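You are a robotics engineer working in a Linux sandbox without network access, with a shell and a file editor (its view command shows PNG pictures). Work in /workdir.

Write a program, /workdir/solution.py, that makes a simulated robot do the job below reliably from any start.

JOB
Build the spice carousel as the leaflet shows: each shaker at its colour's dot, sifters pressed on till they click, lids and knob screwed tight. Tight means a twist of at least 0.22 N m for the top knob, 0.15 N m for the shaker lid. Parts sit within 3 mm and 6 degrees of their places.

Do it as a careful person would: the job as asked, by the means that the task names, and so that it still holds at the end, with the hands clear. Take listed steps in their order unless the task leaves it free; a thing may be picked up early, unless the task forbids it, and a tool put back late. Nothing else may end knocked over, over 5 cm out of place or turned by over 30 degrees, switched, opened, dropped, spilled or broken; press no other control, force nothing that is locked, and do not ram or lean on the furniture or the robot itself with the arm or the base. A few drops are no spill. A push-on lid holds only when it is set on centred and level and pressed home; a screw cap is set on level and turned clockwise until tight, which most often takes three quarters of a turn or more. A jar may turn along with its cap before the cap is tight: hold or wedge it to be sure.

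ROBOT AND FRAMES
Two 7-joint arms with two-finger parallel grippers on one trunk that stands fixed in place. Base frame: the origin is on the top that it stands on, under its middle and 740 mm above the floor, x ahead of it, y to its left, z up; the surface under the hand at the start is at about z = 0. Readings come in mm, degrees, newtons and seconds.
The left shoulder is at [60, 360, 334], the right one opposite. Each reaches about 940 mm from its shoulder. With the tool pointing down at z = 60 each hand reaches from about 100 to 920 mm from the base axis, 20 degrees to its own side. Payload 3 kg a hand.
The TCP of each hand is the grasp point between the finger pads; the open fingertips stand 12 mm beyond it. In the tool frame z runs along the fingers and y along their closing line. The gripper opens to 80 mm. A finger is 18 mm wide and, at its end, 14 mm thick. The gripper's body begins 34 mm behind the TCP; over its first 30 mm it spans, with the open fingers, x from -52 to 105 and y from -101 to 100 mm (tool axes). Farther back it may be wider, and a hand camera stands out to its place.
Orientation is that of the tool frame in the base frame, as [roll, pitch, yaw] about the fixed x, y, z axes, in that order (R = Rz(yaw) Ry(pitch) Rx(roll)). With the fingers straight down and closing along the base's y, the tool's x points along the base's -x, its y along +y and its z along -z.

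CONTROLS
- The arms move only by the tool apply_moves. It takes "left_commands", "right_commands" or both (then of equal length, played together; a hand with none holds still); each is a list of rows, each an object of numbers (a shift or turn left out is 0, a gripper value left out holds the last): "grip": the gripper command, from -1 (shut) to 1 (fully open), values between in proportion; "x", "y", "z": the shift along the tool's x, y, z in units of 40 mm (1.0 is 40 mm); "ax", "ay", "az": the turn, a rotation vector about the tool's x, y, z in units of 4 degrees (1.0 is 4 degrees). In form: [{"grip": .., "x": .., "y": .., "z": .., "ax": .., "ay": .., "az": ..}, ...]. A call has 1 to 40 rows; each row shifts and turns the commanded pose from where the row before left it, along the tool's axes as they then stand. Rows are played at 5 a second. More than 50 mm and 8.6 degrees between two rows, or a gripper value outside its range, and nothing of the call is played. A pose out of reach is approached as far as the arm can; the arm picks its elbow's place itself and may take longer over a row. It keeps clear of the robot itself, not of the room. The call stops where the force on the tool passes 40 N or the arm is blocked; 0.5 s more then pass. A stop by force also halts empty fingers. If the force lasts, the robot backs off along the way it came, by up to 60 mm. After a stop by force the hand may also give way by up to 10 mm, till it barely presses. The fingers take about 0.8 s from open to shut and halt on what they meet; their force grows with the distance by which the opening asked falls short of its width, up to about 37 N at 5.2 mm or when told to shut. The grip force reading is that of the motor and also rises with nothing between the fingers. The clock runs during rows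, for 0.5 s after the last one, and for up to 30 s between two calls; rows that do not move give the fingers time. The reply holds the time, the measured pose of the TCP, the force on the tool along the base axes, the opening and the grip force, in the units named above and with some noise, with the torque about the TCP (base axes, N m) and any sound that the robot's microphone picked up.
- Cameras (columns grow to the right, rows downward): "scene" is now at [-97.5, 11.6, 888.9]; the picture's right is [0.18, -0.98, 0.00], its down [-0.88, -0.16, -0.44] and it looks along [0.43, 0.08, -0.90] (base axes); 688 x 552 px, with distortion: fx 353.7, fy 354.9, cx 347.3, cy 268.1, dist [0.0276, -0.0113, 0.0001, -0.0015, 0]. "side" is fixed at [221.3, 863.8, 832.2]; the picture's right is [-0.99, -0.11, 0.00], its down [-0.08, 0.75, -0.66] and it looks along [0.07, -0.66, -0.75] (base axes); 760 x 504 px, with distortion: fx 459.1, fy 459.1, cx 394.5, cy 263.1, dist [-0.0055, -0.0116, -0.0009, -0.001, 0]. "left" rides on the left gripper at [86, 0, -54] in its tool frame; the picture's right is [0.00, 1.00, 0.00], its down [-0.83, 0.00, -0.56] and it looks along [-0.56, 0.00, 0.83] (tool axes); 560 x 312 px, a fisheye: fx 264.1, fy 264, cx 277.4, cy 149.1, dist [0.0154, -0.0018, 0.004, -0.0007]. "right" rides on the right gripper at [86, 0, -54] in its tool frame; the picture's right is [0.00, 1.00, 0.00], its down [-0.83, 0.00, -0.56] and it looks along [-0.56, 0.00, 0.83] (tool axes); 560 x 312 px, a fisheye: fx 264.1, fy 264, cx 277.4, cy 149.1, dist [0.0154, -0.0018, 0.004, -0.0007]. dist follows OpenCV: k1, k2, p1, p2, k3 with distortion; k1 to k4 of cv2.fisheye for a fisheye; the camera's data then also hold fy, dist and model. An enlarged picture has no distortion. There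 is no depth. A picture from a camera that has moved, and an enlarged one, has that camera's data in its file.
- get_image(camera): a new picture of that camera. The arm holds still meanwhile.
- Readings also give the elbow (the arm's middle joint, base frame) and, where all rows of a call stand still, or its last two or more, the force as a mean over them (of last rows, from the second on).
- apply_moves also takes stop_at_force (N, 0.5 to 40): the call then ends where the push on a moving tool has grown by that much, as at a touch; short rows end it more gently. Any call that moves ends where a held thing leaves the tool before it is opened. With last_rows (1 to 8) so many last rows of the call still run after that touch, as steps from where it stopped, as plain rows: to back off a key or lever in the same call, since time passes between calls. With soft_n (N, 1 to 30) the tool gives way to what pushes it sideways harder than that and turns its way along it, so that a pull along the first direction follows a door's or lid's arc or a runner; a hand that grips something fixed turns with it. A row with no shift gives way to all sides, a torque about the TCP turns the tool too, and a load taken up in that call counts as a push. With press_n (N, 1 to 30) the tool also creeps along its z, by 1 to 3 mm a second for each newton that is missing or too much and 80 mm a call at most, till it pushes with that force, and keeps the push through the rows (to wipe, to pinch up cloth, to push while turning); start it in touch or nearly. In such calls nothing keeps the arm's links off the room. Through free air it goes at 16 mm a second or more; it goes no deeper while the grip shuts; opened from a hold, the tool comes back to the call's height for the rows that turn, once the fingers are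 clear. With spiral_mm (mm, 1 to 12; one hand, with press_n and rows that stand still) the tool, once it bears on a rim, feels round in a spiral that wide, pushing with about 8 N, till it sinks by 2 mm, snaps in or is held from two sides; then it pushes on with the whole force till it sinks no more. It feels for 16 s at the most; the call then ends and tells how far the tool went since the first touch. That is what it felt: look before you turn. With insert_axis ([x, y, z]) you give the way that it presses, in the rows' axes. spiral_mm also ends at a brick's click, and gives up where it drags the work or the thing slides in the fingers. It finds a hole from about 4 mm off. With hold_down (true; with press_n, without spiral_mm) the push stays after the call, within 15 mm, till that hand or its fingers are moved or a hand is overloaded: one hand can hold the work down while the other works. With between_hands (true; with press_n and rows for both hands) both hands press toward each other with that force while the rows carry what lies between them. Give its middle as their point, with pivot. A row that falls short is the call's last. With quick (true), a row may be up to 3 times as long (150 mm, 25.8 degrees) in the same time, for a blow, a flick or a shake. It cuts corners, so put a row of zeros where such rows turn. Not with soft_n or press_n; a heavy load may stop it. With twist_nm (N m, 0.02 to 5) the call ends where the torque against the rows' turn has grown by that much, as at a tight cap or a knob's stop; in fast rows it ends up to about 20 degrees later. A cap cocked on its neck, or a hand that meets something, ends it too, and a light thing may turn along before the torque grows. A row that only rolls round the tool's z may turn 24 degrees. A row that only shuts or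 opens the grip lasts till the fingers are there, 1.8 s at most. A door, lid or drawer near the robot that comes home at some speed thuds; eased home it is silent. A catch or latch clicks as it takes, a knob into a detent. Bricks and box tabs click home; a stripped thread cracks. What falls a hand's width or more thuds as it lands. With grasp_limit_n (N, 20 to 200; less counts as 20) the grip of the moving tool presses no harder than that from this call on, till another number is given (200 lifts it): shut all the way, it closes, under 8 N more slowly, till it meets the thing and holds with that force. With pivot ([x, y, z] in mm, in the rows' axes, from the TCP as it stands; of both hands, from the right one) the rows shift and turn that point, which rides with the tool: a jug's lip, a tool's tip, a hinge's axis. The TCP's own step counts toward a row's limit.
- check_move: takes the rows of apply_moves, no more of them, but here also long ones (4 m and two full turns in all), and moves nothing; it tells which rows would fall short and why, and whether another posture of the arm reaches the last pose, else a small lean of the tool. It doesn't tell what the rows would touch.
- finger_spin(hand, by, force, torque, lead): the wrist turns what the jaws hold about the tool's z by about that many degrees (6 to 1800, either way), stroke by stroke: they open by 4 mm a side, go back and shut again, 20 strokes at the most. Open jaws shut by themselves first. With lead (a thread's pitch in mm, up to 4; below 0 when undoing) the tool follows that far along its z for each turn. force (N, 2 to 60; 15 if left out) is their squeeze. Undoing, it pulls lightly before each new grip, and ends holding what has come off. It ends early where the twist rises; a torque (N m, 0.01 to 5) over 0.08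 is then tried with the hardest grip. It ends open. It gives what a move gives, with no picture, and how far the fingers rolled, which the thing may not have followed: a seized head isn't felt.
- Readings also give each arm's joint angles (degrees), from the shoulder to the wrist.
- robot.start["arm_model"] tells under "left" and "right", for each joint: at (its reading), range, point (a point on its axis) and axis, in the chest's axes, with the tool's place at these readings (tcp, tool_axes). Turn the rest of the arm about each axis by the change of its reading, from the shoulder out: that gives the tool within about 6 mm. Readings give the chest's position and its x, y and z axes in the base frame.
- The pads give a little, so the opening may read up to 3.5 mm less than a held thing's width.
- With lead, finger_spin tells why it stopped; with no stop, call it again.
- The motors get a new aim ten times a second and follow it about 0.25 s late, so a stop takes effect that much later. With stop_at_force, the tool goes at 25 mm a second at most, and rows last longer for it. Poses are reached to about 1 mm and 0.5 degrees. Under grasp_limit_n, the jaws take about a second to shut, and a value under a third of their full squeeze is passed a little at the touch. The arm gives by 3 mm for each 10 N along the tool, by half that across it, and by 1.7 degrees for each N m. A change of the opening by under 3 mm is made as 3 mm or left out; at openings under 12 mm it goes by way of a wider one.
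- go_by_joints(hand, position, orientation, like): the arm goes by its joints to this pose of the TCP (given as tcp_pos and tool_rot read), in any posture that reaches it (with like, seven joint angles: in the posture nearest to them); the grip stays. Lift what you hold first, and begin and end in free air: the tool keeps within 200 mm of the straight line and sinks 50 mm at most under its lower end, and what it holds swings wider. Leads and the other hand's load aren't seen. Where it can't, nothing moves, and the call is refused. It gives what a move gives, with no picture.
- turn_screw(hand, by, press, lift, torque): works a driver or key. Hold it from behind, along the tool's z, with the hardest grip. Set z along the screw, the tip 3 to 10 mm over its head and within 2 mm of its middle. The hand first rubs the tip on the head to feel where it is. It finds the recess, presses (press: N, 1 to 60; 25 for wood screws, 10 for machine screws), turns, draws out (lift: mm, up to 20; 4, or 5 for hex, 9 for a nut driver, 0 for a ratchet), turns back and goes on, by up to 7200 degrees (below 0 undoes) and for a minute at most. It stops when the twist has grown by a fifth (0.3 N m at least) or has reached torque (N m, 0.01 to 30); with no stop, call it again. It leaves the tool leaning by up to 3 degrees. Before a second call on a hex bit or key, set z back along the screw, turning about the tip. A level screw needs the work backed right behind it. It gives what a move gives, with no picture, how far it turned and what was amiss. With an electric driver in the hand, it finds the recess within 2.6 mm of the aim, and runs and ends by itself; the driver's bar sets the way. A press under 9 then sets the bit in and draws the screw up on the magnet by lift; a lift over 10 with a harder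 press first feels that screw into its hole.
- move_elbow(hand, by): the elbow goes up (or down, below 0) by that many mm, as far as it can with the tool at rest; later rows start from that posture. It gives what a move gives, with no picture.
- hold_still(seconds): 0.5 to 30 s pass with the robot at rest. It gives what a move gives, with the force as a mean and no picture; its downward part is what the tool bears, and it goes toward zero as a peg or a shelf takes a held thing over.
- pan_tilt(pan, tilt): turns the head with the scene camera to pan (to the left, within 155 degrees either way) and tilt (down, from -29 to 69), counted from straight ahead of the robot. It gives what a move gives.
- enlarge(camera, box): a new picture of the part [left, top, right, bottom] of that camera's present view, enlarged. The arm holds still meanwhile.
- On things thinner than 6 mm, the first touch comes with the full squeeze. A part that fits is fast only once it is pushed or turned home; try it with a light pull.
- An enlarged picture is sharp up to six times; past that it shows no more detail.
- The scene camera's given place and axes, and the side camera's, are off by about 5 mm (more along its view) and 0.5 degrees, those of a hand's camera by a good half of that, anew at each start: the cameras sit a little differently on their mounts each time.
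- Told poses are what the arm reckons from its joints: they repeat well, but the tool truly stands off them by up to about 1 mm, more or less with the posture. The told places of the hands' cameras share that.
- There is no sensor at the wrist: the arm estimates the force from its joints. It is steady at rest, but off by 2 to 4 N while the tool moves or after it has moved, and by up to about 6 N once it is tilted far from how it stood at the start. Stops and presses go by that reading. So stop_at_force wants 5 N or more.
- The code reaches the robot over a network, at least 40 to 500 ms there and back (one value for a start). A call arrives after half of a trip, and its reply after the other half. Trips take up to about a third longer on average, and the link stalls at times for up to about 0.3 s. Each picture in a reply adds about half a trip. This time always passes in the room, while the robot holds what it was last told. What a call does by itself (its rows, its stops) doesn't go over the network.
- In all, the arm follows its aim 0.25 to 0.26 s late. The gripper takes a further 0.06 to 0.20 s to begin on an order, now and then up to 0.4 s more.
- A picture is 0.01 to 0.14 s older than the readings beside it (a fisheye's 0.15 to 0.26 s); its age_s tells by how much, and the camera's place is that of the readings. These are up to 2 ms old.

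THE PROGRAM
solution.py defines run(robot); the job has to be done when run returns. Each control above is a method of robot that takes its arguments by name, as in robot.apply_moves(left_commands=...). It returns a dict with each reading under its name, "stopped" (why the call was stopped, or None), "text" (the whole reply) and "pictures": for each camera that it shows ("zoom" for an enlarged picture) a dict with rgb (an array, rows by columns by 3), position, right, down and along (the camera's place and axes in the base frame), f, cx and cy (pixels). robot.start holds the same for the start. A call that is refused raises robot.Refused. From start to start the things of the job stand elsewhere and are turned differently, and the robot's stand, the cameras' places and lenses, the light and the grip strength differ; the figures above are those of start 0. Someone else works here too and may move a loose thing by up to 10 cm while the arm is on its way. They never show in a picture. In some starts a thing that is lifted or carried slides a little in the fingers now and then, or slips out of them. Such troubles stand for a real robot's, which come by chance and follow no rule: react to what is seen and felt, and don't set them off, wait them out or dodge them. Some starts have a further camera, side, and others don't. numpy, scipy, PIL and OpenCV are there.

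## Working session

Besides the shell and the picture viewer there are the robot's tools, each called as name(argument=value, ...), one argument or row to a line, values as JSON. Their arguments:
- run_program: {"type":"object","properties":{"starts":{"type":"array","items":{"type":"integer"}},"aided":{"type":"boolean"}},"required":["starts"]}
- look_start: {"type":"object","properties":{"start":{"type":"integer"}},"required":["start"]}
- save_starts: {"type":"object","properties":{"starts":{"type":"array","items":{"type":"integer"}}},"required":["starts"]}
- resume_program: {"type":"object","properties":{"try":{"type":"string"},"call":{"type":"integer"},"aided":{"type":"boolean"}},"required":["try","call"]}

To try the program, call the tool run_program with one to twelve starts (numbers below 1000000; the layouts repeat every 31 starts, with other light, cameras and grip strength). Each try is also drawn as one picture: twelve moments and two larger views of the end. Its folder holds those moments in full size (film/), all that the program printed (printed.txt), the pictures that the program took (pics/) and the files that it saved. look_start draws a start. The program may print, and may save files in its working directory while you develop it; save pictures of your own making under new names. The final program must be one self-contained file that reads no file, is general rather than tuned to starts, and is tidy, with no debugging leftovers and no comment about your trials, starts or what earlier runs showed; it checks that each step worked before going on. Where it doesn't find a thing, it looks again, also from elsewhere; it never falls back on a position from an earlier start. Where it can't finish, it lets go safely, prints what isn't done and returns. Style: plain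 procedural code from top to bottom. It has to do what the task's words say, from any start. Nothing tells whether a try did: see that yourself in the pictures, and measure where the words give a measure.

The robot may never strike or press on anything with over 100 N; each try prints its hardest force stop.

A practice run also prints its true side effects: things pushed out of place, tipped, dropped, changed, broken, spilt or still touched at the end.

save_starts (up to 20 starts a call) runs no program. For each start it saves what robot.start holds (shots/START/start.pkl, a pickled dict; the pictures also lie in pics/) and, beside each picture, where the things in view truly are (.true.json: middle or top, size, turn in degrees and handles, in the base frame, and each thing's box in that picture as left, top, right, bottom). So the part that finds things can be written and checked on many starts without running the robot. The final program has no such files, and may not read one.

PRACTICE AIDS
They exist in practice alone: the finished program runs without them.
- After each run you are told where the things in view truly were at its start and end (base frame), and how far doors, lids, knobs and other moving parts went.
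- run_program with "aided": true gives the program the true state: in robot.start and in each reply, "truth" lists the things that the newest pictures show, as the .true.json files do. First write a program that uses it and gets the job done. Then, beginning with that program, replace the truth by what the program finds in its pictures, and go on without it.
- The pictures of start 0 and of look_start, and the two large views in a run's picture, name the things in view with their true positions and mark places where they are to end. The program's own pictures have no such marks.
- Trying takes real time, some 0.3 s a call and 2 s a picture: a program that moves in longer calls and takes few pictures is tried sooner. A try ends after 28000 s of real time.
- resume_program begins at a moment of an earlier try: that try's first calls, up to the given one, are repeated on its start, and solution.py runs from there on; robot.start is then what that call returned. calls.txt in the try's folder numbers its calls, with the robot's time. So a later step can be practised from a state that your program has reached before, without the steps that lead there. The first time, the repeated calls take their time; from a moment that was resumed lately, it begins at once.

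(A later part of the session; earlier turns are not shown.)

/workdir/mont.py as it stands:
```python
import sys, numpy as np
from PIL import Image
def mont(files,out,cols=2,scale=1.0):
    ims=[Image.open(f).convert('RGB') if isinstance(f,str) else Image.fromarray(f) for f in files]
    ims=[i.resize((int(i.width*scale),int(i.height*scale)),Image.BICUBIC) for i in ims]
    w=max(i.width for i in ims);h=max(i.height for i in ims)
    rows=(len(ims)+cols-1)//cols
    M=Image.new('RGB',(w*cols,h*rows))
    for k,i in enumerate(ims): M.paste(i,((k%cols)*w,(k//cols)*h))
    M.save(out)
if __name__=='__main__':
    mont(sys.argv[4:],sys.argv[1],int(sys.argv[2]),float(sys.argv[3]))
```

```bash
cd /workdir && grep -an "=========== sifter" runs/023_start0/log.txt | head -3; awk '$1>1080 && $1<1330' runs/023_start0/log.txt | cut -c1-230
```

```text
308:1000.8 c627  fit_next =========== sifter
325:1051.7 c666  fit_next =========== sifter
344:1105.4 c707  fit_next =========== sifter
1082.1 c683    locate -> e171 rack (322.0 141.4 23.9 y0.1 t0.0) was (321.4 141.1 23.3 y-0.2 t0.0) w 0.70
1082.1 c684    locate -> e172 shaker (268.2 180.2 29.4 y143.3 t0.0) was (268.0 180.4 29.3 y144.7 t0.0) w 0.72
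1082.1 c685    fit_in_hand -> e173 sifter reach 2 shift [-0.2  0.1  0.1] turn [-0.   0.2 -0. ] w 0.56
1082.1 c685    fit_in_hand -> e174 sifter reach 12 shift [-0.2  0.1  0.1] turn [-0.   0.2 -0. ] w 0.56
1084.9 c687    fit_in_hand -> e175 sifter reach 2 shift [-0. -0.  0.] turn [ 0.  -0.1  0. ] w 0.62
1084.9 c687    fit_in_hand -> e176 sifter reach 12 shift [-0. -0.  0.] turn [-0.  -0.1 -0. ] w 0.62
1087.9 c689    lower_onto -> True over 6.8 (267.1 180.6 128.0 h193.1 l20.2) F[-3.1, -3.1, 4.2] M[0.23, -0.5, 0.2] gap 34.5
1087.9 c689   bring -> stroke 0 over 6.8 off [-0.   0.7] (267.1 180.6 128.0 h193.1 l20.2) F[-3.1, -3.1, 4.2] M[0.23, -0.5, 0.2] gap 34.5 J [ 72.  21.  -2. 127. -38.  26.  91.]
1102.9 c704     .  ['heard: snap'] (272.1 182.1 128.5 h193.1 l20.1) F [-0.6, -7.7, 21.0] M [0.17, -0.15, 0.23] gap 0.0
1105.4 c706   press_sifter -> True
1105.4 c707   locate -> e177 sifter (267.8 180.4 104.6 y143.3 t0.0) was (268.2 180.2 104.9 y143.3 t0.0) w 0.67
1105.4 c707  fit_next =========== sifter
1118.8 c713   swing_to odd (167.5 -127.5 268.8 h188.1 l-25.0) [ 47.  -1.  23. 130.  29.  60.  62.]
1120.0 c715   take_in -> e178 lid(310,-184) lid(308,-28) sifter(193,-300) sifter(129,-133) sifter(120,-193) | 8 loose
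1120.0 c715   plan_carry -> sifter [ 129.4 -133.2    0.4] ('left', '(129.4 -133.2 15.0 h40.0 l12.0)', '(343.8 78.7 104.8 y-71.0 t0.0)')
1120.0 c715   take left sifter
1129.1 c720    locate -> e179 sifter (130.1 -133.0 -0.8 y0.0 t0.0) was (129.4 -133.2 0.4 y0.0 t0.0) w 0.78
1133.7 c724    fit_in_hand -> e180 sifter reach 3 shift [-0.2  0.   0.4] turn [0.  0.3 0. ] w 0.75
1135.7 c725   take -> (140.3 -124.5 84.2 h40.0 l12.3) F[-0.7, 0.4, 2.2] M[0.12, -0.16, 0.01] gap 34.6
1135.7 c725   bring left
1141.1 c729    locate -> e181 rack (321.6 141.9 23.1 y-0.2 t0.0) was (322.0 141.4 23.3 y0.1 t0.0) w 0.67
1141.1 c730    locate -> e182 shaker (343.2 79.1 29.2 y-71.4 t0.0) was (343.2 79.0 29.3 y-71.3 t0.0) w 0.76
1141.1 c731    fit_in_hand -> e183 sifter reach 2 shift [0.4 0.  2.6] turn [0.  3.7 0. ] w 0.59
1141.1 c731    fit_in_hand -> e184 sifter reach 12 shift [0.4 0.  2.6] turn [0.  3.7 0. ] w 0.59
1144.0 c733    fit_in_hand -> e185 sifter reach 2 shift [-0.   0.1 -0.1] turn [ 0.  -0.1  0. ] w 0.63
1144.0 c733    fit_in_hand -> e186 sifter reach 12 shift [-0.   0.1 -0.1] turn [ 0.  -0.1  0. ] w 0.63
1146.9 c735    lower_onto -> True over 7.0 (345.0 77.7 129.7 h-31.9 l16.2) F[-1.0, 2.6, 8.5] M[-0.3, -0.11, 0.0] gap 34.5
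1146.9 c735   bring -> stroke 0 over 7.0 off [ 0.2 -0.5] (345.0 77.7 129.7 h-31.9 l16.2) F[-1.0, 2.6, 8.5] M[-0.3, -0.11, 0.0] gap 34.5 J [  49.    5.   -5.  145.    5.   46. -172.]
1163.6 c751   press_sifter -> False
1163.6 c752   locate -> e187 sifter (345.7 77.1 107.9 y-71.4 t0.0) was (343.2 79.1 104.7 y-71.4 t0.0) w 0.27
1163.6 c752   !! check_seated Setback('the sifter does not sit on its place')
1163.6 c752  recover 
1166.2 c754  find_carousel 
1177.4 c760   locate -> e188 rack (321.5 140.9 22.7 y0.2 t0.0) was (321.6 141.9 23.3 y-0.2 t0.0) w 0.77
1177.4 c760  fit_next =========== sifter
1191.2 c767   take_in -> e189 lid(302,-35) sifter(194,-300) sifter(121,-192) | 7 loose
1191.2 c767   plan_carry -> sifter [ 120.7 -192.3    0.2] ('left', '(120.7 -192.3 15.0 h90.0 l12.0)', '(343.5 78.3 104.7 y-71.0 t0.0)')
1191.2 c767   take left sifter
1199.2 c772    locate -> e190 sifter (120.7 -192.9 -0.4 y0.0 t0.0) was (120.7 -192.3 0.2 y0.0 t0.0) w 0.79
1203.4 c776    fit_in_hand -> e191 sifter reach 3 shift [-0.6  0.1  0.6] turn [-0.   0.1  0. ] w 0.69
1205.3 c777   take -> (120.8 -178.4 83.2 h90.0 l12.0) F[0.3, 0.5, 2.7] M[0.16, -0.1, -0.28] gap 34.6
1205.3 c777   bring left
1212.5 c781    locate -> e192 rack (321.7 141.1 23.3 y0.1 t0.0) was (321.5 140.9 23.3 y0.2 t0.0) w 0.67
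1212.5 c782    locate -> e193 shaker (343.2 78.1 27.2 y-71.7 t0.0) was (343.6 78.4 29.2 y-71.1 t0.0) w 0.43
1212.5 c783    fit_in_hand -> e194 sifter reach 2 shift [-0.4 -0.1  0.2] turn [-0.  -0.1 -0. ] w 0.73
1215.1 c785    fit_in_hand -> e195 sifter reach 2 shift [ 0.2 -0.1 -0.1] turn [0.  0.1 0. ] w 0.76
1217.8 c787      . row 3 (left hand): touch  (344.7 76.9 129.9 h-31.6 l11.9) F [0.7, 0.9, 4.3] M [-0.21, -0.32, -0.21] gap 34.6
1234.8 c788      .  ['the left tool went since the first touch: [1.2, 0.4, 0.0]'] (346.2 77.4 129.5 h-30.7 l11.7) F [0.2, -0.4, 9.4] M [-0.16, 0.0, -0.12] gap 34.6
1234.8 c788    lower_onto -> False over 12.1 (346.2 77.4 129.5 h-30.7 l11.7) F[0.2, -0.4, 9.4] M[-0.16, 0.0, -0.12] gap 34.6
1237.8 c791    locate -> e196 rack (321.8 141.6 23.1 y0.2 t0.0) was (321.7 141.1 23.3 y0.1 t0.0) w 0.71
1237.8 c792    locate -> e197 shaker (341.6 80.1 27.4 y-70.9 t0.0) was (343.4 78.6 27.2 y-71.6 t0.0) w 0.46
1237.8 c793    fit_in_hand -> e198 sifter reach 2 shift [-0.2  0.  -0.1] turn [ 0. -1.  0.] w 0.71
1240.4 c795    fit_in_hand -> e199 sifter reach 2 shift [ 0.1 -0.   0. ] turn [0. 0. 0.] w 0.73
1243.1 c797      . row 3 (left hand): touch  (343.0 78.9 129.7 h-31.0 l10.8) F [0.7, 0.5, 4.3] M [-0.09, -0.08, -0.01] gap 34.6
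1260.2 c798      .  ['the left tool went since the first touch: [0.5, -1.9, 0.6]'] (343.5 77.4 130.2 h-30.0 l11.2) F [1.4, 6.9, 11.9] M [0.05, -0.25, -0.09] gap 34.6
1260.2 c798    lower_onto -> False over 12.7 (343.5 77.4 130.2 h-30.0 l11.2) F[1.4, 6.9, 11.9] M[0.05, -0.25, -0.09] gap 34.6
1263.0 c801    locate -> e200 rack (321.7 141.6 23.1 y0.2 t0.0) was (321.8 141.6 23.3 y0.2 t0.0) w 0.67
1263.0 c802    locate -> e201 shaker (342.0 79.1 27.7 y-70.9 t0.0) was (341.5 80.2 27.4 y-70.9 t0.0) w 0.45
1263.0 c803    fit_in_hand -> e202 sifter reach 2 shift [-0.2  0.1 -0. ] turn [-0.  -0.6 -0. ] w 0.72
1265.6 c805    fit_in_hand -> e203 sifter reach 2 shift [ 0.2  0.  -0. ] turn [0.  0.1 0. ] w 0.73
1268.3 c807      . row 2 (left hand): touch  (343.0 78.5 129.7 h-30.8 l10.2) F [1.9, 0.7, 4.6] M [-0.07, 0.07, -0.05] gap 34.6
1285.5 c808      .  ['the left tool went since the first touch: [1.8, -1.0, 0.0]'] (345.0 77.0 129.6 h-31.5 l10.2) F [1.4, 0.7, 7.9] M [-0.1, -0.04, -0.23] gap 34.6
1285.5 c808    lower_onto -> False over 11.8 (345.0 77.0 129.6 h-31.5 l10.2) F[1.4, 0.7, 7.9] M[-0.1, -0.04, -0.23] gap 34.6
1288.2 c811    locate -> e204 rack (322.0 141.6 23.0 y0.0 t0.0) was (321.7 141.6 23.3 y0.2 t0.0) w 0.64
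1288.2 c812    locate -> e205 shaker (343.6 78.1 28.5 y-71.7 t0.0) was (342.0 79.0 27.7 y-71.2 t0.0) w 0.47
1288.2 c813    fit_in_hand -> e206 sifter reach 2 shift [-0.3 -0.2 -0.1] turn [-0. -1. -0.] w 0.72
1290.8 c815    fit_in_hand -> e207 sifter reach 2 shift [ 0.   0.1 -0.1] turn [-0.  -0.1 -0. ] w 0.75
1293.6 c817      . row 3 (left hand): touch  (344.2 77.3 129.7 h-31.9 l9.4) F [0.0, 0.6, 3.0] M [0.02, -0.15, -0.34] gap 34.6
1310.8 c818      .  ['the left tool went since the first touch: [-0.4, 1.0, 0.0]'] (344.1 78.0 129.4 h-31.3 l9.3) F [1.9, 0.0, 10.1] M [-0.19, -0.07, -0.11] gap 34.5
1310.8 c818    lower_onto -> False over 11.0 (344.1 78.0 129.4 h-31.3 l9.3) F[1.9, 0.0, 10.1] M[-0.19, -0.07, -0.11] gap 34.5
1312.0 c819    !! bring Setback('the sifter will not go onto its place')
1312.0 c819  recover 
1312.0 c819   put_down left [ 200. -140.]
1318.1 c822    fit_in_hand -> e208 sifter reach 2 shift [0.1 0.1 0.1] turn [ 0.   0.1 -0. ] w 0.62
1322.4 c824      . row 4 (left hand): touch  (200.3 -140.3 14.4 h90.1 l9.3) F [-0.6, 1.5, 1.6] M [-0.03, -0.27, -0.28] gap 34.5
1325.3 c826  find_carousel 
```

```bash
cd /workdir && dev/show 023_start3 130 144 146 147 148 158 plain && cp v/a.png v/b.png && dev/show 023_start0 182 186 187 188 193 177 plain
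```

```text
(no output)
```

View /workdir/v/b.png

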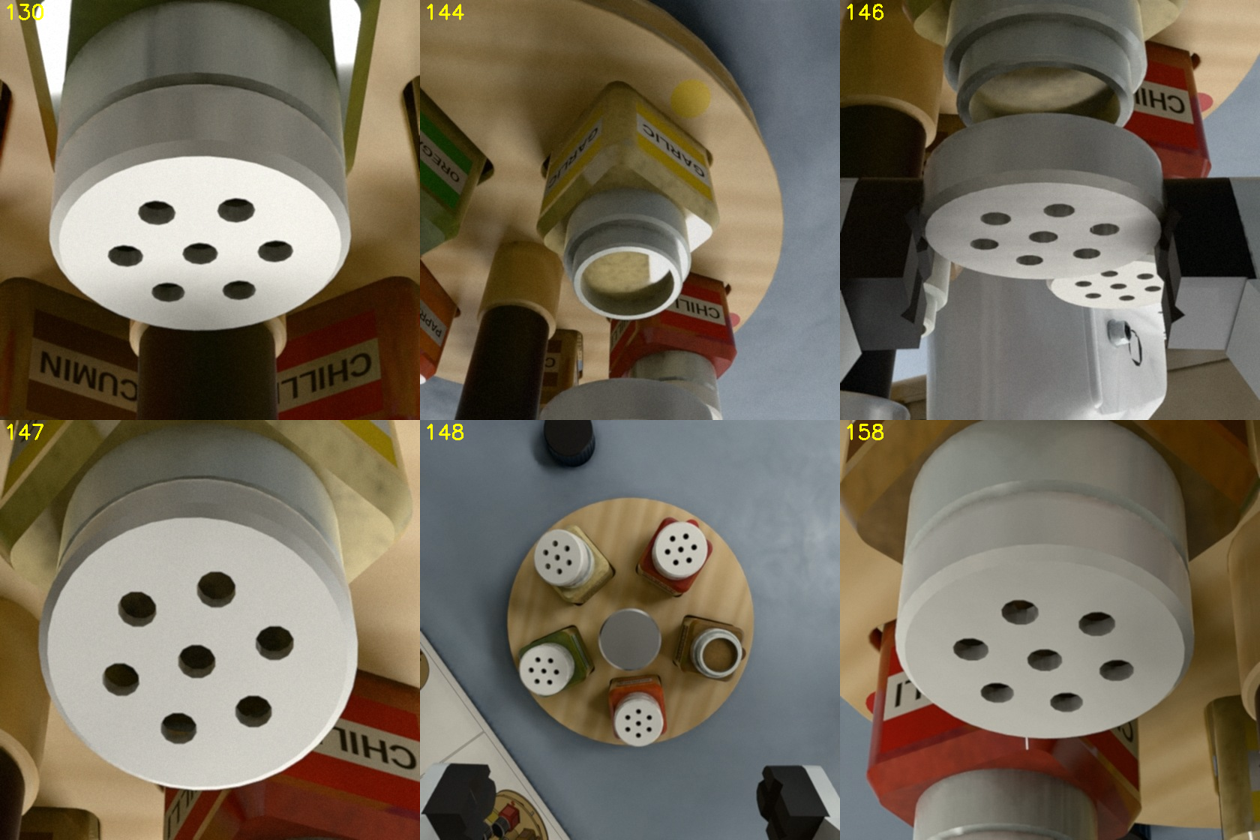

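View /workdir/v/a.png

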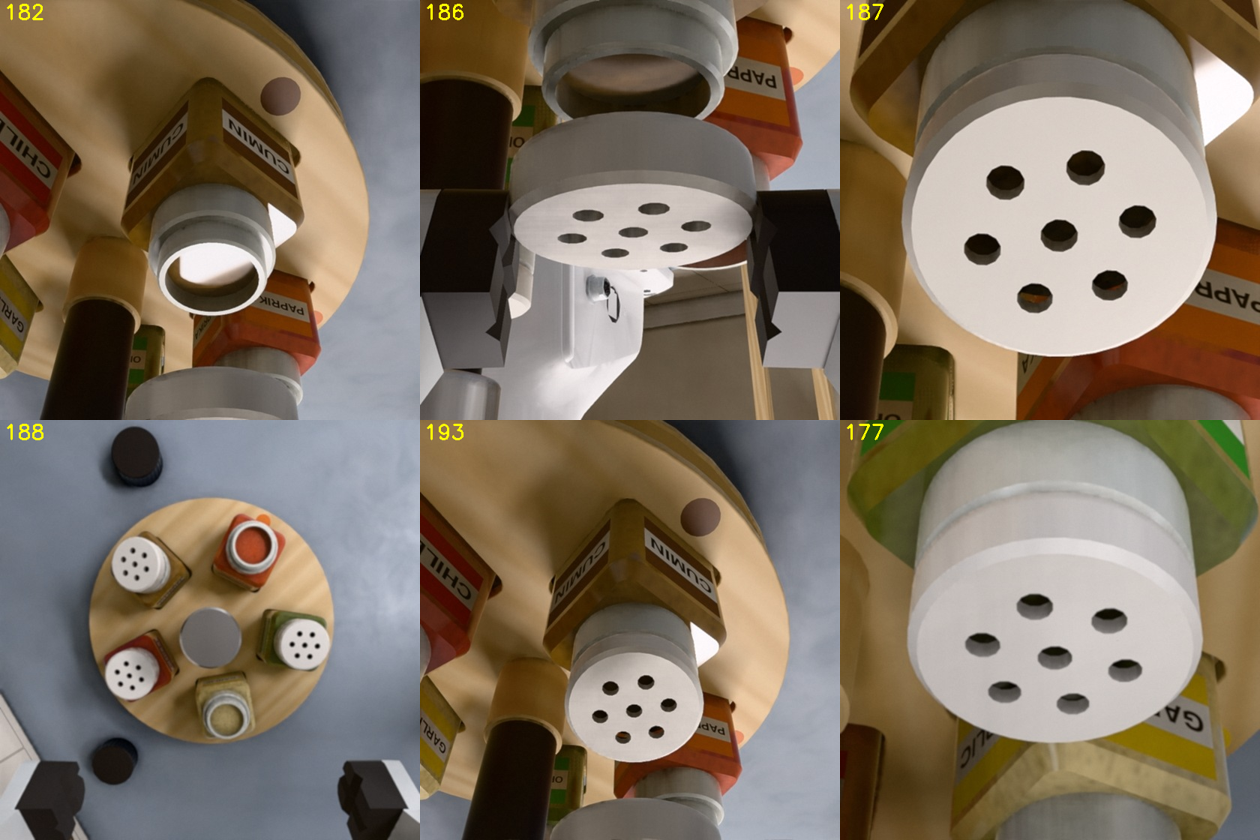

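```bash
cd /workdir && grep -n "def press_sifter" -A32 /tmp/src_c4/p7*.py | cut -c1-160; for d in runs/01[78]_start*; do echo "== $d"; awk '/=========== sifter/{on=1} /=========== lid/{on=0} on' $d/log.txt | grep -a "bring ->\|first touch\|heard\|press_sifter\|!!" | cut -c1-200 | sed 's/ J \[.*//; s/M *\[[^]]*\]//' ; done | head -150
```

```text
170:def press_sifter(hand, seat):
171-    """Presses the sifter on, first in the grip and then, if need be, with the shut fingertips."""
172-    home = press_home(hand, 22)
173-    let_go(hand, 65 if home else 28)
174-    if not home:
175-        slant = lean_of(tool(hand))
176-        touch = hand_pose(seat_pose(seat)[:3, 3] + [0, 0, HEIGHT['sifter'] + 1.5], heading_of(tool(hand)), slant)
177-        touch = touch @ shift(-9 * np.sign(slant), 0, -12)
178-        go(hand, [shift(z=8) @ touch], 0, rest=4)
179-        go(hand, [touch], rest=1, stride=4)
180-        home = press_home(hand, 33)
181-        go(hand, [shift(z=50) @ tool(hand)], opening('sifter'), rest=2)
182-    return home
183-
184-
185-def swing_round(hand, centre, angle, sink=0.0, **options):
186-    """Turns the tool about the vertical through a point, anticlockwise, sinking as it goes."""
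187-    start, count = hands[hand]['aim'], int(abs(angle) / 8.2) + 1
188-    return move(hand, [shift(z=-sink * share) @ spun(start, centre, angle * share)
189-                       for share in np.linspace(0, 1, count + 1)[1:]], **options)
190-
191-
192-def twist(hand):
193-    """The torque against a clockwise turn, as a mean of two readings."""
194-    first = bot[hand + '_moment'][2]
195-    return (first + call('hold_still', seconds=0.5)[hand + '_moment'][2]) / 2
196-
197-
198-def turn_stroke(hand, centre, seat, stroke):
199-    """One clockwise stroke with a light push. Tells whether the thread has become tight."""
200-    heading, left = heading_of(tool(hand)), stroke
201-    go(hand, [shift(z=-1.5) @ hands[hand]['aim']])
202-    while left > 3:
== runs/017_start1
== runs/017_start4
 782.1 c514   bring -> stroke 0 over 3.7 off [-0.   0.4] (266.2 198.2 124.1 h184.7 l12.2) F[3.1, 0.1, 2.0]  gap 34.9
 789.0 c523     .  ['heard: snap'] (266.8 198.4 120.0 h184.8 l12.1) F [3.4, -5.4, 17.5]  gap 34.9
 821.0 c552   bring -> stroke 0 over 6.7 off [ 0.6 -0. ] (340.9 97.9 126.8 h-31.1 l11.8) F[3.6, 0.0, 0.9]  gap 35.0
 839.6 c573     .  ['heard: snap'] (334.5 101.5 128.1 h-31.2 l11.6) F [-1.1, -3.3, 16.8]  gap 0.0
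 877.8 c603   bring -> stroke 0 over 3.6 off [-0.3 -0. ] (385.5 161.7 123.1 h-41.0 l12.0) F[0.5, 0.3, -0.3]  gap 34.6
 882.4 c609     .  ['heard: snap'] (386.7 161.2 120.3 h-41.0 l11.8) F [-2.1, 2.9, 15.9]  gap 34.6
 905.5 c622    !! take Setback('the fingers have missed the sifter')
 951.2 c651   bring -> stroke 0 over 8.0 off [ 0.4 -0.1] (339.1 224.5 126.9 h31.7 l11.7) F[0.4, 1.5, -0.1]  gap 34.9
 967.3 c669     .  ['heard: snap'] (333.6 220.0 127.5 h31.8 l11.8) F [-3.6, 3.1, 16.3]  gap 0.0
1008.2 c700   bring -> stroke 0 over 3.8 off [-0.3 -0.2] (265.9 119.1 124.2 h266.2 l28.2) F[1.1, 0.5, 1.5]  gap 34.6
1012.0 c705     .  ['heard: snap'] (266.6 118.4 121.4 h266.2 l28.2) F [0.6, 5.4, 15.3]  gap 34.6
== runs/017_start6
== runs/018_start0
1046.4 c676   bring -> stroke 0 over 3.7 off [0.3 0.6] (263.2 175.4 123.4 h189.7 l12.0) F[-0.6, -1.7, -1.3]  gap 34.9
1054.0 c685     .  ['heard: snap'] (263.0 175.9 119.3 h189.6 l12.2) F [0.8, -6.8, 18.9]  gap 34.9
1090.2 c714   bring -> stroke 0 over 3.8 off [-0.1  0.2] (346.0 78.3 125.1 h-57.2 l27.9) F[-1.4, -1.7, 0.9]  gap 34.9
1097.7 c723     .  ['heard: snap'] (346.1 78.9 121.2 h-57.1 l28.1) F [-5.2, -1.5, 20.8]  gap 34.9
1144.0 c756   bring -> stroke 0 over 7.2 off [-0.1 -0.3] (336.7 205.7 128.2 h35.6 l13.8) F[0.9, 0.8, 1.5]  gap 34.6
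1161.4 c774     .  ['heard: snap'] (333.0 201.7 128.1 h36.1 l13.4) F [-2.9, 2.8, 19.9]  gap 0.0
1199.3 c802   bring -> stroke 0 over 3.8 off [-0.3  0.1] (386.2 145.7 123.0 h44.7 l12.2) F[0.2, 0.4, 3.5]  gap 34.8
1205.2 c809     .  ['heard: snap'] (387.1 145.2 119.4 h44.7 l12.2) F [-5.2, 1.1, 23.2]  gap 34.8
1217.0 c817    !! travel Setback('no clear way for the left hand')
1233.6 c826    !! travel Setback('no clear way for the left hand')
1245.6 c831    !! travel Setback('no clear way for the left hand')
1264.4 c840    !! travel Setback('no clear way for the left hand')
1275.5 c845    !! travel Setback('no clear way for the left hand')
1294.4 c854    !! travel Setback('no clear way for the left hand')
1337.0 c880   bring -> stroke 0 over 6.5 off [-0.3  0.1] (268.6 96.6 126.0 h211.5 l12.0) F[1.2, 2.8, 3.5]  gap 34.6
1343.8 c888     .  ['heard: snap'] (269.5 96.3 118.9 h211.6 l11.9) F [-1.1, 2.9, 18.4]  gap 34.8
== runs/018_start1
 898.5 c559   bring -> stroke 0 over 7.7 off [0.2 0.7] (335.4 225.2 127.1 h35.2 l12.0) F[-1.2, -1.2, 6.0]  gap 34.8
 960.7 c614   bring -> stroke 0 over 7.2 off [0.9 0.5] (387.1 162.9 126.6 h43.3 l12.1) F[-0.6, -2.3, 5.8]  gap 35.1
 979.8 c634     .  ['heard: snap'] (381.5 160.2 128.1 h43.3 l11.4) F [-4.8, -3.4, 19.4]  gap 0.0
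1011.3 c662   bring -> stroke 0 over 4.1 off [-0.5  0.3] (268.9 119.6 123.1 h259.1 l11.4) F[-0.5, -2.0, -0.9]  gap 35.1
1018.6 c671     .  ['heard: snap'] (269.2 119.9 119.2 h259.1 l12.0) F [-3.7, -5.6, 18.5]  gap 35.1
1065.3 c703   bring -> stroke 0 over 4.4 off [-0.3 -0.3] (341.5 97.4 123.0 h-28.7 l12.0) F[0.5, 0.3, 1.5]  gap 35.1
1070.1 c709     .  ['heard: snap'] (342.4 97.3 119.2 h-28.7 l11.9) F [-1.9, 3.9, 15.3]  gap 35.1
1111.7 c738   bring -> stroke 0 over -0.4 off [-0.3 -0.5] (439.6 -160.6 14.9 h49.8 l11.8) F[0.0, 0.9, 4.2]  gap 35.1
1154.5 c767   bring -> stroke 0 over 6.2 off [-0.6  0.3] (264.6 196.6 125.9 h187.9 l11.9) F[-0.9, -1.2, 5.1]  gap 35.1
1161.8 c776     .  ['heard: snap'] (265.5 197.2 119.5 h187.7 l11.9) F [0.0, -6.4, 17.9]  gap 34.8
== runs/018_start2
== runs/018_start3
 732.8 c484   bring -> stroke 0 over 6.6 off [-0.  -0.7] (296.5 113.9 130.8 h209.0 l14.3) F[0.7, 0.3, 1.4]  gap 34.3
 751.7 c506     .  ['heard: snap'] (302.7 116.6 128.0 h208.8 l14.2) F [-4.6, 0.9, 19.2]  gap 0.0
 783.4 c532   bring -> stroke 0 over 3.6 off [ 0.2 -0.3] (422.5 140.6 125.3 h-6.9 l27.9) F[1.5, 2.0, 0.2]  gap 34.9
 788.7 c539     .  ['heard: snap'] (423.0 140.1 121.0 h-6.9 l28.2) F [-4.3, 2.5, 16.2]  gap 34.9
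 827.2 c568   bring -> stroke 0 over 5.8 off [ 0.5 -0. ] (382.6 208.9 126.1 h25.2 l11.9) F[1.3, 2.3, 5.0]  gap 35.0
 833.3 c575     .  ['heard: snap'] (382.1 208.8 119.8 h25.3 l11.8) F [-3.8, 1.7, 16.5]  gap 35.0
 878.2 c609   bring -> stroke 0 over 3.8 off [-0.1  0.2] (370.4 81.6 123.9 h-37.8 l12.3) F[-0.6, -1.0, 0.8]  gap 34.9
 884.3 c617     .  ['heard: snap'] (371.3 80.8 119.9 h-37.8 l12.3) F [-6.7, 5.5, 21.5]  gap 34.9
 926.5 c648   bring -> stroke 0 over 5.7 off [0.1 0.4] (306.8 193.3 127.5 h89.6 l28.1) F[0.2, -0.6, 4.6]  gap 34.7
 931.8 c655     .  ['heard: snap'] (307.3 193.9 121.9 h89.0 l28.1) F [-1.2, -5.4, 15.2]  gap 34.7
== runs/018_start5
== runs/018_start6
1018.9 c540    !! travel Setback('no clear way for the right hand')
1034.8 c549   bring -> stroke 0 over -0.0 off [ 0.5 -0.7] (500.6 -181.1 16.4 h-79.9 l27.9) F[-1.3, 0.5, -2.0]  gap 34.7
1085.3 c580   bring -> stroke 0 over 6.3 off [ 0.1 -0.6] (265.4 54.5 126.8 h-63.9 l12.1) F[0.2, 0.4, -1.0]  gap 35.1
1110.7 c601     .  ['heard: snap'] (262.7 59.5 127.7 h-63.6 l11.3) F [-5.0, 3.3, 18.0]  gap 0.0
1158.0 c629   bring -> stroke 0 over 6.8 off [ 0.6 -0.1] (333.4 162.0 126.7 h-1.0 l12.3) F[-0.3, -2.2, 2.4]  gap 34.7
1166.8 c637     .  ['heard: snap'] (333.5 161.5 119.3 h-1.2 l12.0) F [-1.2, -1.2, 10.5]  gap 34.7
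1214.7 c664   bring -> stroke 0 over 6.6 off [ 0.  -0.6] (339.3 83.4 126.2 h-72.3 l12.1) F[1.3, -0.3, -2.9]  gap 34.7
1242.8 c687     .  ['heard: snap'] (337.7 90.0 127.9 h-72.6 l11.9) F [-5.5, 4.8, 21.0]  gap 0.0
1288.0 c711   bring -> stroke 0 over 4.4 off [ 0.1 -0.3] (215.8 115.1 124.1 h-16.8 l11.8) F[1.2, 0.4, -0.3]  gap 35.1
1294.6 c717     .  ['heard: snap'] (216.3 115.0 120.1 h-16.8 l11.8) F [-3.3, 0.5, 19.7]  gap 35.1
1345.0 c747   bring -> stroke 0 over 6.2 off [0.2 0.4] (257.7 180.7 126.8 h72.2 l12.0) F[-0.9, -1.2, 3.9]  gap 34.7
1370.7 c768     .  ['heard: snap'] (255.4 175.7 127.7 h72.3 l11.7) F [-2.7, -4.5, 16.0]  gap 0.0
== runs/018_start7
== runs/018_start8
 913.0 c560   bring -> stroke 0 over 3.9 off [ 0.3 -0.6] (286.5 119.3 122.9 h256.9 l11.8) F[-0.2, 0.4, 0.6]  gap 34.8
 921.0 c569     .  ['heard: snap'] (286.4 120.5 119.1 h257.3 l11.8) F [-3.7, -3.6, 21.1]  gap 34.8
 957.8 c598   bring -> stroke 0 over 4.0 off [-0.3  0.2] (361.4 97.4 122.9 h-30.1 l12.1) F[-0.4, -0.4, -0.3]  gap 35.0
 964.9 c606     .  ['heard: snap'] (361.5 97.8 119.4 h-30.2 l12.0) F [-4.9, -3.8, 17.6]  gap 35.0
1013.4 c637   bring -> stroke 0 over 6.5 off [0.6 0.3] (405.3 161.4 126.2 h41.3 l11.9) F[1.5, 1.1, 7.4]  gap 34.8
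1033.3 c656     .  ['heard: snap'] (400.9 157.2 127.7 h41.3 l11.5) F [-3.6, -3.2, 14.1]  gap 0.0
1078.2 c686   bring -> stroke 0 over 5.4 off [1.  0.1] (360.2 225.0 125.7 h31.6 l11.8) F[-1.2, 1.3, 5.6]  gap 34.8
1084.4 c693     .  ['heard: snap'] (360.5 224.7 119.2 h31.7 l11.7) F [-3.3, 0.3, 14.8]  gap 34.8
1143.0 c725   bring -> stroke 0 over 7.0 off [0.7 0. ] (286.1 199.6 127.4 h202.4 l28.2) F[0.1, -2.3, 0.8]  gap 35.0
1152.8 c736     .  ['heard: snap'] (285.7 199.9 120.7 h202.5 l28.5) F [2.5, -5.3, 18.4]  gap 35.0
```

```bash
cd /workdir && sed -n 172,180p runs/023_start3/log.txt | cut -c1-200; echo; awk '$1>895 && $1<945' runs/023_start0/log.txt | cut -c1-200; echo;  awk '$1>1690 && $1<1880' runs/023_start0/log.txt | cut -c1-170 | grep -av fit_in_hand
```

```text
 524.6 c349  find_carousel 
 529.0 c352   locate -> e081 rack (356.5 147.9 22.1 y-7.6 t0.0) was (356.2 148.1 23.3 y-7.5 t0.0) w 0.86
 529.0 c352  fit_next =========== shaker
 534.7 c356   take_in -> e082 shaker(542,-127) shaker(521,-182) ring(490,-355) lid(404,-162) lid(363,-220) lid(331,-34) | 15 loose
 538.1 c359   take_in -> e083 shaker(520,-181) shaker(542,-127) shaker(489,-307) lid(335,-36) lid(342,-111) | 15 loose
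 543.0 c362   locate -> e084 shaker (541.5 -126.5 1.1 y28.6 t0.0) was (541.8 -127.1 -1.1 y27.5 t0.0) w 0.77
 543.0 c362   spice_of -> oregano [0.18, 0.57, 0.07]
 543.0 c362   plan_carry -> shaker [ 541.8 -127.1   -1.1] ('left', '(541.8 -127.1 76.0 h77.5 l12.0)', '(422.0 139.2 29.3 y-7.6 t0.0)')
 543.0 c362   take left shaker

 896.2 c555   locate -> e139 shaker (343.1 78.9 28.9 y-71.2 t0.0) was (341.7 78.8 29.3 y-72.1 t0.0) w 0.75
 896.2 c555  fit_next =========== shaker
 900.0 c558   take_in -> e140 shaker(637,-131) | 12 loose
 906.0 c561   locate -> e141 shaker (636.0 -131.9 1.1 y13.7 t0.0) was (636.5 -131.4 -0.9 y13.8 t0.0) w 0.80
 906.0 c561   spice_of -> paprika [0.94, 0.5, 0.02]
 906.0 c561   plan_carry -> shaker [ 636.5 -131.4   -0.9] ('right', '(636.5 -131.4 76.0 h233.8 l12.0)', '(267.9 102.9 29.3 y-144.1 t0.0)')
 906.0 c561   take right shaker
 910.3 c564    locate -> e142 shaker (636.9 -131.0 0.2 y13.1 t0.0) was (636.5 -131.4 -0.9 y13.8 t0.0) w 0.78
 914.0 c566      . row 2 (right hand): touch  (636.9 -131.2 76.4 h233.8 l11.8) F [-1.7, -1.7, 1.6] M [0.15, -0.21, 0.11] gap 48.8
 914.0 c566    !! take Setback("the right hand was stopped in row 2 (right hand): the force on the tool changed by as much as was asked; the commanded pose now lies on the row's line, as far along as 
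 914.0 c566  recover 
 916.4 c568  find_carousel 
 923.1 c573   locate -> e143 rack (321.5 141.3 22.1 y-0.1 t0.0) was (321.4 141.7 23.3 y-0.1 t0.0) w 0.83
 923.1 c573  fit_next =========== shaker
 928.3 c576   take_in -> e144 shaker(636,-132) | 12 loose
 934.4 c579   locate -> e145 shaker (636.1 -131.4 0.8 y13.2 t0.0) was (636.1 -131.7 -0.4 y13.7 t0.0) w 0.79
 934.4 c579   spice_of -> paprika [0.94, 0.49, 0.02]
 934.4 c579   plan_carry -> shaker [ 636.1 -131.7   -0.4] ('right', '(636.1 -131.7 76.0 h233.7 l12.0)', '(267.9 102.6 29.3 y-144.1 t0.0)')
 934.4 c579   take right shaker
 938.5 c582    locate -> e146 shaker (636.9 -130.7 0.2 y12.6 t0.0) was (636.1 -131.7 -0.4 y13.7 t0.0) w 0.78
 943.1 c586    fit_in_hand -> e147 shaker reach 3 shift [-1.8 -0.4  0.2] turn [ 0.2 -1.   0.1] w 0.67

1694.1 c999    locate -> e255 rack (321.4 141.9 23.3 y0.3 t0.0) was (321.9 141.1 23.3 y0.4 t0.0) w 0.67
1694.1 c1000    locate -> e256 shaker (342.7 80.3 28.6 y-71.4 t0.0) was (340.7 79.4 28.5 y-71.0 t0.0) w 0.47
1699.4 c1005      . row 2 (left hand): touch  (342.6 79.5 130.0 h-31.5 l12.0) F [1.0, 0.1, 4.9] M [-0.5, -0.07, -0.03] gap 34.8
1716.7 c1006      .  ['the left tool went since the first touch: [1.2, -0.1, -0.3]'] (344.2 79.2 129.5 h-32.5 l11.8) F [1.3, -0.3, 9.5] M [-0.02, 0.01, -0.18] gap 34.8
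1716.7 c1006    lower_onto -> False over 10.5 (344.2 79.2 129.5 h-32.5 l11.8) F[1.3, -0.3, 9.5] M[-0.02, 0.01, -0.18] gap 34.8
1719.4 c1009    locate -> e259 rack (321.1 142.4 22.4 y0.2 t0.0) was (321.4 141.9 23.3 y0.3 t0.0) w 0.67
1719.4 c1010    locate -> e260 shaker (340.2 79.7 27.4 y-70.8 t0.0) was (342.5 80.2 28.6 y-71.5 t0.0) w 0.47
1724.7 c1015      . row 2 (left hand): touch  (340.8 79.0 129.8 h-30.6 l12.0) F [-0.3, 0.3, 3.8] M [-0.06, -0.21, -0.06] gap 34.8
1741.7 c1016      .  ['the left tool went since the first touch: [1.0, 1.6, 0.0]'] (342.0 80.3 129.5 h-30.7 l11.8) F [-3.2, -1.1, 12.0] M [-0.34, -0.06, -0.2] gap 34.8
1741.7 c1016    lower_onto -> False over 12.1 (342.0 80.3 129.5 h-30.7 l11.8) F[-3.2, -1.1, 12.0] M[-0.34, -0.06, -0.2] gap 34.8
1744.4 c1019    locate -> e263 rack (320.4 143.2 21.1 y0.3 t0.0) was (321.1 142.4 23.3 y0.2 t0.0) w 0.64
1744.4 c1020    locate -> e264 shaker (340.4 81.0 24.3 y-71.1 t0.0) was (340.2 78.4 27.4 y-70.8 t0.0) w 0.41
1744.4 c1020    !! bring Setback('the shaker is not where it was')
1744.4 c1020  recover 
1744.4 c1020   put_down left [220. -80.]
1759.0 c1027  find_carousel 
1773.2 c1035   locate -> e266 rack (323.3 142.7 18.0 y0.5 t0.0) was (320.4 143.2 23.3 y0.3 t0.0) w 0.46
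1773.2 c1035  fit_next =========== sifter
1787.4 c1042   take_in -> e267 lid(309,-28) lid(458,-169) lid(311,-184) sifter(217,-81) sifter(194,-299) | 7 loose
1787.4 c1042   plan_carry -> sifter [216.9 -81.1   0.4] ('left', '(216.9 -81.1 15.0 h110.0 l12.0)', '(345.4 71.3 102.9 y-70.5 t0.0)')
1787.4 c1042   take left sifter
1793.6 c1045    locate -> e268 sifter (217.9 -81.7 -0.2 y0.0 t0.0) was (216.9 -81.1 0.4 y0.0 t0.0) w 0.79
1800.2 c1050   take -> (214.2 -69.3 83.8 h109.6 l12.1) F[-1.1, 1.0, 1.2] M[0.04, -0.21, -0.14] gap 34.8
1800.2 c1050   bring left
1809.3 c1056    locate -> e270 rack (323.2 144.3 25.0 y-0.4 t0.0) was (323.3 142.7 23.3 y0.5 t0.0) w 0.20
1809.3 c1056    !! bring Setback('the carousel is not where it was')
1809.3 c1056  recover 
1809.3 c1056   put_down left [ 200. -140.]
1823.1 c1063  find_carousel 
1836.7 c1071   locate -> e272 rack (324.1 138.5 23.5 y0.8 t0.0) was (323.3 142.7 23.3 y0.5 t0.0) w 0.33
1836.7 c1072   locate -> e273 rack (325.4 139.6 22.7 y0.0 t0.0) was (323.3 142.7 23.3 y0.5 t0.0) w 0.34
1841.4 c1075   locate -> e274 rack (321.6 139.3 25.0 y0.3 t0.0) was (323.3 142.7 23.3 y0.5 t0.0) w 0.33
1841.4 c1076   locate -> e275 rack (321.7 140.9 23.3 y0.7 t0.0) was (323.3 142.7 23.3 y0.5 t0.0) w 0.32
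1846.5 c1079   locate -> e276 rack (320.0 138.5 22.3 y0.4 t0.0) was (323.3 142.7 23.3 y0.5 t0.0) w 0.32
1846.5 c1080   locate -> e277 rack (320.6 139.3 23.4 y0.3 t0.0) was (323.3 142.7 23.3 y0.5 t0.0) w 0.31
1853.7 c1083   locate -> e278 rack (322.8 138.3 22.4 y0.6 t0.0) was (323.3 142.7 23.3 y0.5 t0.0) w 0.34
1853.7 c1084   locate -> e279 rack (322.3 139.9 22.7 y0.2 t0.0) was (323.3 142.7 23.3 y0.5 t0.0) w 0.35
1853.7 c1084   !! find_carousel Setback('the carousel cannot be made out')
1853.7 c1084  recover 
1853.7 c1084  find_carousel 
1859.4 c1087   locate -> e280 rack (324.1 139.1 23.5 y0.7 t0.0) was (323.3 142.7 23.3 y0.5 t0.0) w 0.33
1859.4 c1088   locate -> e281 rack (324.0 140.0 22.8 y0.5 t0.0) was (323.3 142.7 23.3 y0.5 t0.0) w 0.32
1863.4 c1091   locate -> e282 rack (322.7 139.8 24.8 y0.7 t0.0) was (323.3 142.7 23.3 y0.5 t0.0) w 0.33
1863.4 c1092   locate -> e283 rack (322.4 141.0 23.2 y0.7 t0.0) was (323.3 142.7 23.3 y0.5 t0.0) w 0.33
1868.4 c1095   locate -> e284 rack (320.1 137.9 22.3 y0.6 t0.0) was (323.3 142.7 23.3 y0.5 t0.0) w 0.32
1868.4 c1096   locate -> e285 rack (319.8 139.2 23.3 y1.1 t0.0) was (323.3 142.7 23.3 y0.5 t0.0) w 0.31
1875.5 c1099   locate -> e286 rack (322.5 138.7 22.3 y0.6 t0.0) was (323.3 142.7 23.3 y0.5 t0.0) w 0.34
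1875.5 c1100   locate -> e287 rack (322.0 140.4 22.8 y0.2 t0.0) was (323.3 142.7 23.3 y0.5 t0.0) w 0.34
1875.5 c1100   !! find_carousel Setback('the carousel cannot be made out')
1875.5 c1100  recover 
1875.5 c1100  find_carousel 
```

```bash
cd /workdir && dev/show 023_start0 259 263 266 270 272 274
```

```text
(no output)
```

View /workdir/v/a.png

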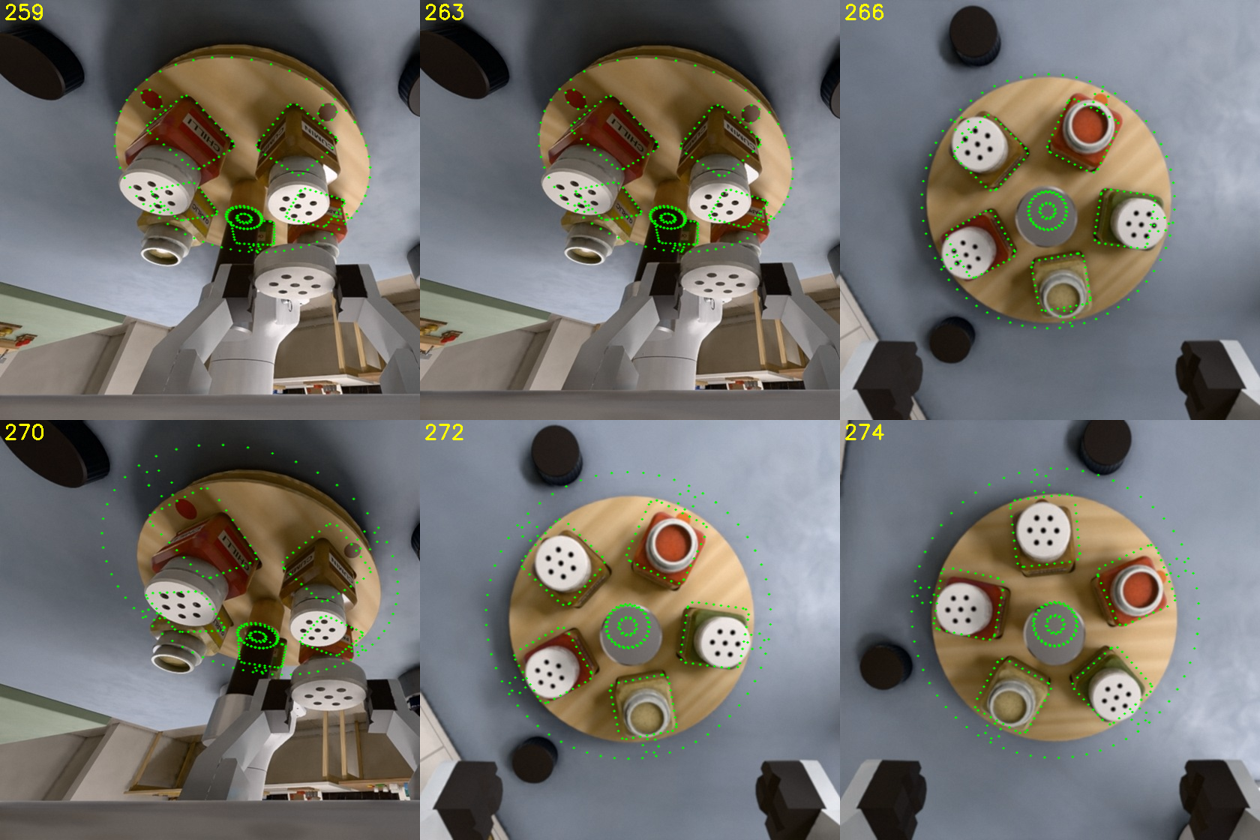

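```bash
cd /workdir && cat dev/build.py dev/ed.py; cat dev/off.py | head -60; ls -la runs/023_start3 | head -20
```

```text
#!/usr/bin/env python3
"""build.py [extra files...]: concatenates src/p*.py (+ extras) into solution.py"""
import glob, sys
parts = sorted(glob.glob('/workdir/src/p*.py')) + sys.argv[1:]
text = ''.join(open(f).read() for f in parts).rstrip('\n') + '\n'
compile(text, 'solution.py', 'exec')
open('/workdir/solution.py', 'w').write(text)
print(len(text.splitlines()), 'lines')
import re, glob
def _where(pattern):
    hits = [f for f in sorted(glob.glob('/workdir/src/p*.py')) if re.search(pattern, open(f).read(), re.M)]
    assert len(hits) == 1, (pattern, hits)
    return hits[0]
def sub(old, new):
    path = _where(re.escape(old)); s = open(path).read()
    assert s.count(old) == 1, (path, old[:60], s.count(old))
    open(path, 'w').write(s.replace(old, new))
def subdef(name, new):
    path = _where(r'^def %s\(' % name); s = open(path).read()
    m = re.search(r'^def %s\(.*?(?=^def |^@|^# ---|\Z)' % name, s, re.S | re.M)
    open(path, 'w').write(s[:m.start()] + (new.strip('\n') + '\n\n\n' if new.strip() else '') + s[m.end():])
# offline helpers: loads the src parts as one namespace
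import glob, pickle, sys, time, json
import numpy as np
np.set_printoptions(precision=2, suppress=True, linewidth=170)
for _f in sorted(glob.glob('/workdir/src/p*.py')):
    exec(compile(open(_f).read(), _f, 'exec'))
sys.path.insert(0, '/workdir')
from mont import mont
def oldpic(f, d=np.zeros(6), gap=80):
    p = pickle.load(open(f, 'rb')) if isinstance(f, str) else f
    R = np.c_[p['right'], p['down'], p['along']]; u, _, vt = np.linalg.svd(R)
    C = np.eye(4); C[:3, :3] = u @ vt; C[:3, 3] = p['position']
    C = C @ shift(*d[:3]) @ turn(*d[3:])
    hand = []
    if 'tcp' in p:
        T = np.eye(4); T[:3, 3], T[:3, :3] = p['tcp']; hand = hand_solids(T, gap)
    return dict(rgb=p['rgb'], camera=C, f=p['f'], centre=np.array([p['cx'], p['cy']]), field=edge_field(p['rgb']), hand=hand)
def overlay(pic, items, scale=1.0):
    im = cv2.resize(pic['rgb'], None, fx=scale, fy=scale, interpolation=cv2.INTER_CUBIC)
    for kind, pose in items:
        pts = edges_in_view(pic, kind, pose)[0]
        for u in (project(pic, carry(pose, pts)) + 0.5) * scale - 0.5:
            cv2.circle(im, (int(u[0] * 16), int(u[1] * 16)), 14, (0, 255, 0), -1, cv2.LINE_AA, 4)
    return im
def startpic(s, cam='scene'):
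    p = pickle.load(open('/workdir/shots/%d/start.pkl' % s, 'rb'))['pictures'].get(cam)
    if p is None: return None
    K = np.array([[p['f'], 0, p['cx']], [0, p['fy'], p['cy']], [0, 0, 1]]); K2 = K.copy(); K2[1, 1] = p['f']
    rgb = cv2.undistort(p['rgb'], K, np.array(p['dist']), None, K2)
    return picture_from(dict(p, rgb=rgb), told_camera(p), [])
def topview(pic, z=0, x=(-50, 900), y=(-750, 900), res=2.5):
    X, Y = np.meshgrid(np.arange(x[1], x[0], -res), np.arange(y[1], y[0], -res), indexing='ij')
    return sample(pic['rgb'], project(pic, np.dstack([X, Y, 0 * X + z])))
def truth_of(s):
    seen = {}
    for f in glob.glob(f'/workdir/shots/{s}/pics/*.true.json'):
        for t in json.load(open(f))['things']: seen[(t['name'], tuple(t['centre']))] = t
    short = {'carousel foot': 'foot', 'glide ring': 'ring', 'jar rack': 'rack', 'handle sleeve': 'sleeve', 'top knob': 'knob', 'shaker lid': 'lid', 'sifter': 'sifter'}
    return [(short.get(n, 'shaker'), n.split()[0], np.array(c[:2]), t['yaw']) for (n, c), t in seen.items()]
def survey_of(s):
    d = pickle.load(open(sorted(glob.glob('/workdir/runs/*_start%d/survey.pkl' % s))[-1], 'rb'))
    for p in d['pics']: p['field'] = edge_field(p['rgb'])
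    return d
def load(f):
    f = sorted(glob.glob(f))[-1]; p = pickle.load(open(f, 'rb'))
    p['rgb'] = cv2.imdecode(p['jpg'], 1); p['field'] = edge_field(p['rgb']); return p
def show(run, numbers, cols=3, scale=0.75, plain=False):
    ims = []
    for n in numbers:
        p = load('/workdir/runs/%s*/e%03d_*.pkl' % (run, n)); im = p['rgb'].copy()
        for kind, pose in ([] if plain else p['items']):
            pts = edges_in_view(p, kind, pose)[0][::2]
            for u in project(p, carry(pose, pts)): cv2.circle(im, (int(u[0] * 16), int(u[1] * 16)), 16, (0, 255, 0), -1, cv2.LINE_AA, 4)
        cv2.putText(im, str(n), (5, 25), 0, 0.9, (255, 255, 0), 2); ims.append(im)
    mont(ims, '/workdir/v/a.png', cols, scale)
total 116112
drwxr-xr-x  4 agent agent   32768 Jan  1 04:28 .
drwxr-xr-x 41 agent agent    4096 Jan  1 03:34 ..
-rw-r--r--  1 agent agent   60982 Jan  1  1970 calls.txt
-rw-r--r--  1 agent agent   57844 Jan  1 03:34 e001_wide.pkl
-rw-r--r--  1 agent agent   63587 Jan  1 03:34 e002_wide.pkl
-rw-r--r--  1 agent agent   63246 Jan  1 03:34 e003_wide.pkl
-rw-r--r--  1 agent agent   61014 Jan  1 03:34 e004_wide.pkl
-rw-r--r--  1 agent agent   71697 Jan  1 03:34 e005_wide.pkl
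-rw-r--r--  1 agent agent   89553 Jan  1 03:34 e006_wide.pkl
-rw-r--r--  1 agent agent   86034 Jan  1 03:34 e007_wide.pkl
-rw-r--r--  1 agent agent   63587 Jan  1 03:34 e008_wide.pkl
-rw-r--r--  1 agent agent   71758 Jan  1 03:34 e009_wide.pkl
-rw-r--r--  1 agent agent   58745 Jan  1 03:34 e010_sifter.pkl
-rw-r--r--  1 agent agent   60623 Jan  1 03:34 e011_sifter.pkl
-rw-r--r--  1 agent agent   58054 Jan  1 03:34 e012_sifter.pkl
-rw-r--r--  1 agent agent   59695 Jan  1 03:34 e013_sifter.pkl
-rw-r--r--  1 agent agent   59979 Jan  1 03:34 e014_sifter.pkl
-rw-r--r--  1 agent agent   60651 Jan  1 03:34 e015_sifter.pkl
-rw-r--r--  1 agent agent   59080 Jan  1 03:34 e016_sifter.pkl
```

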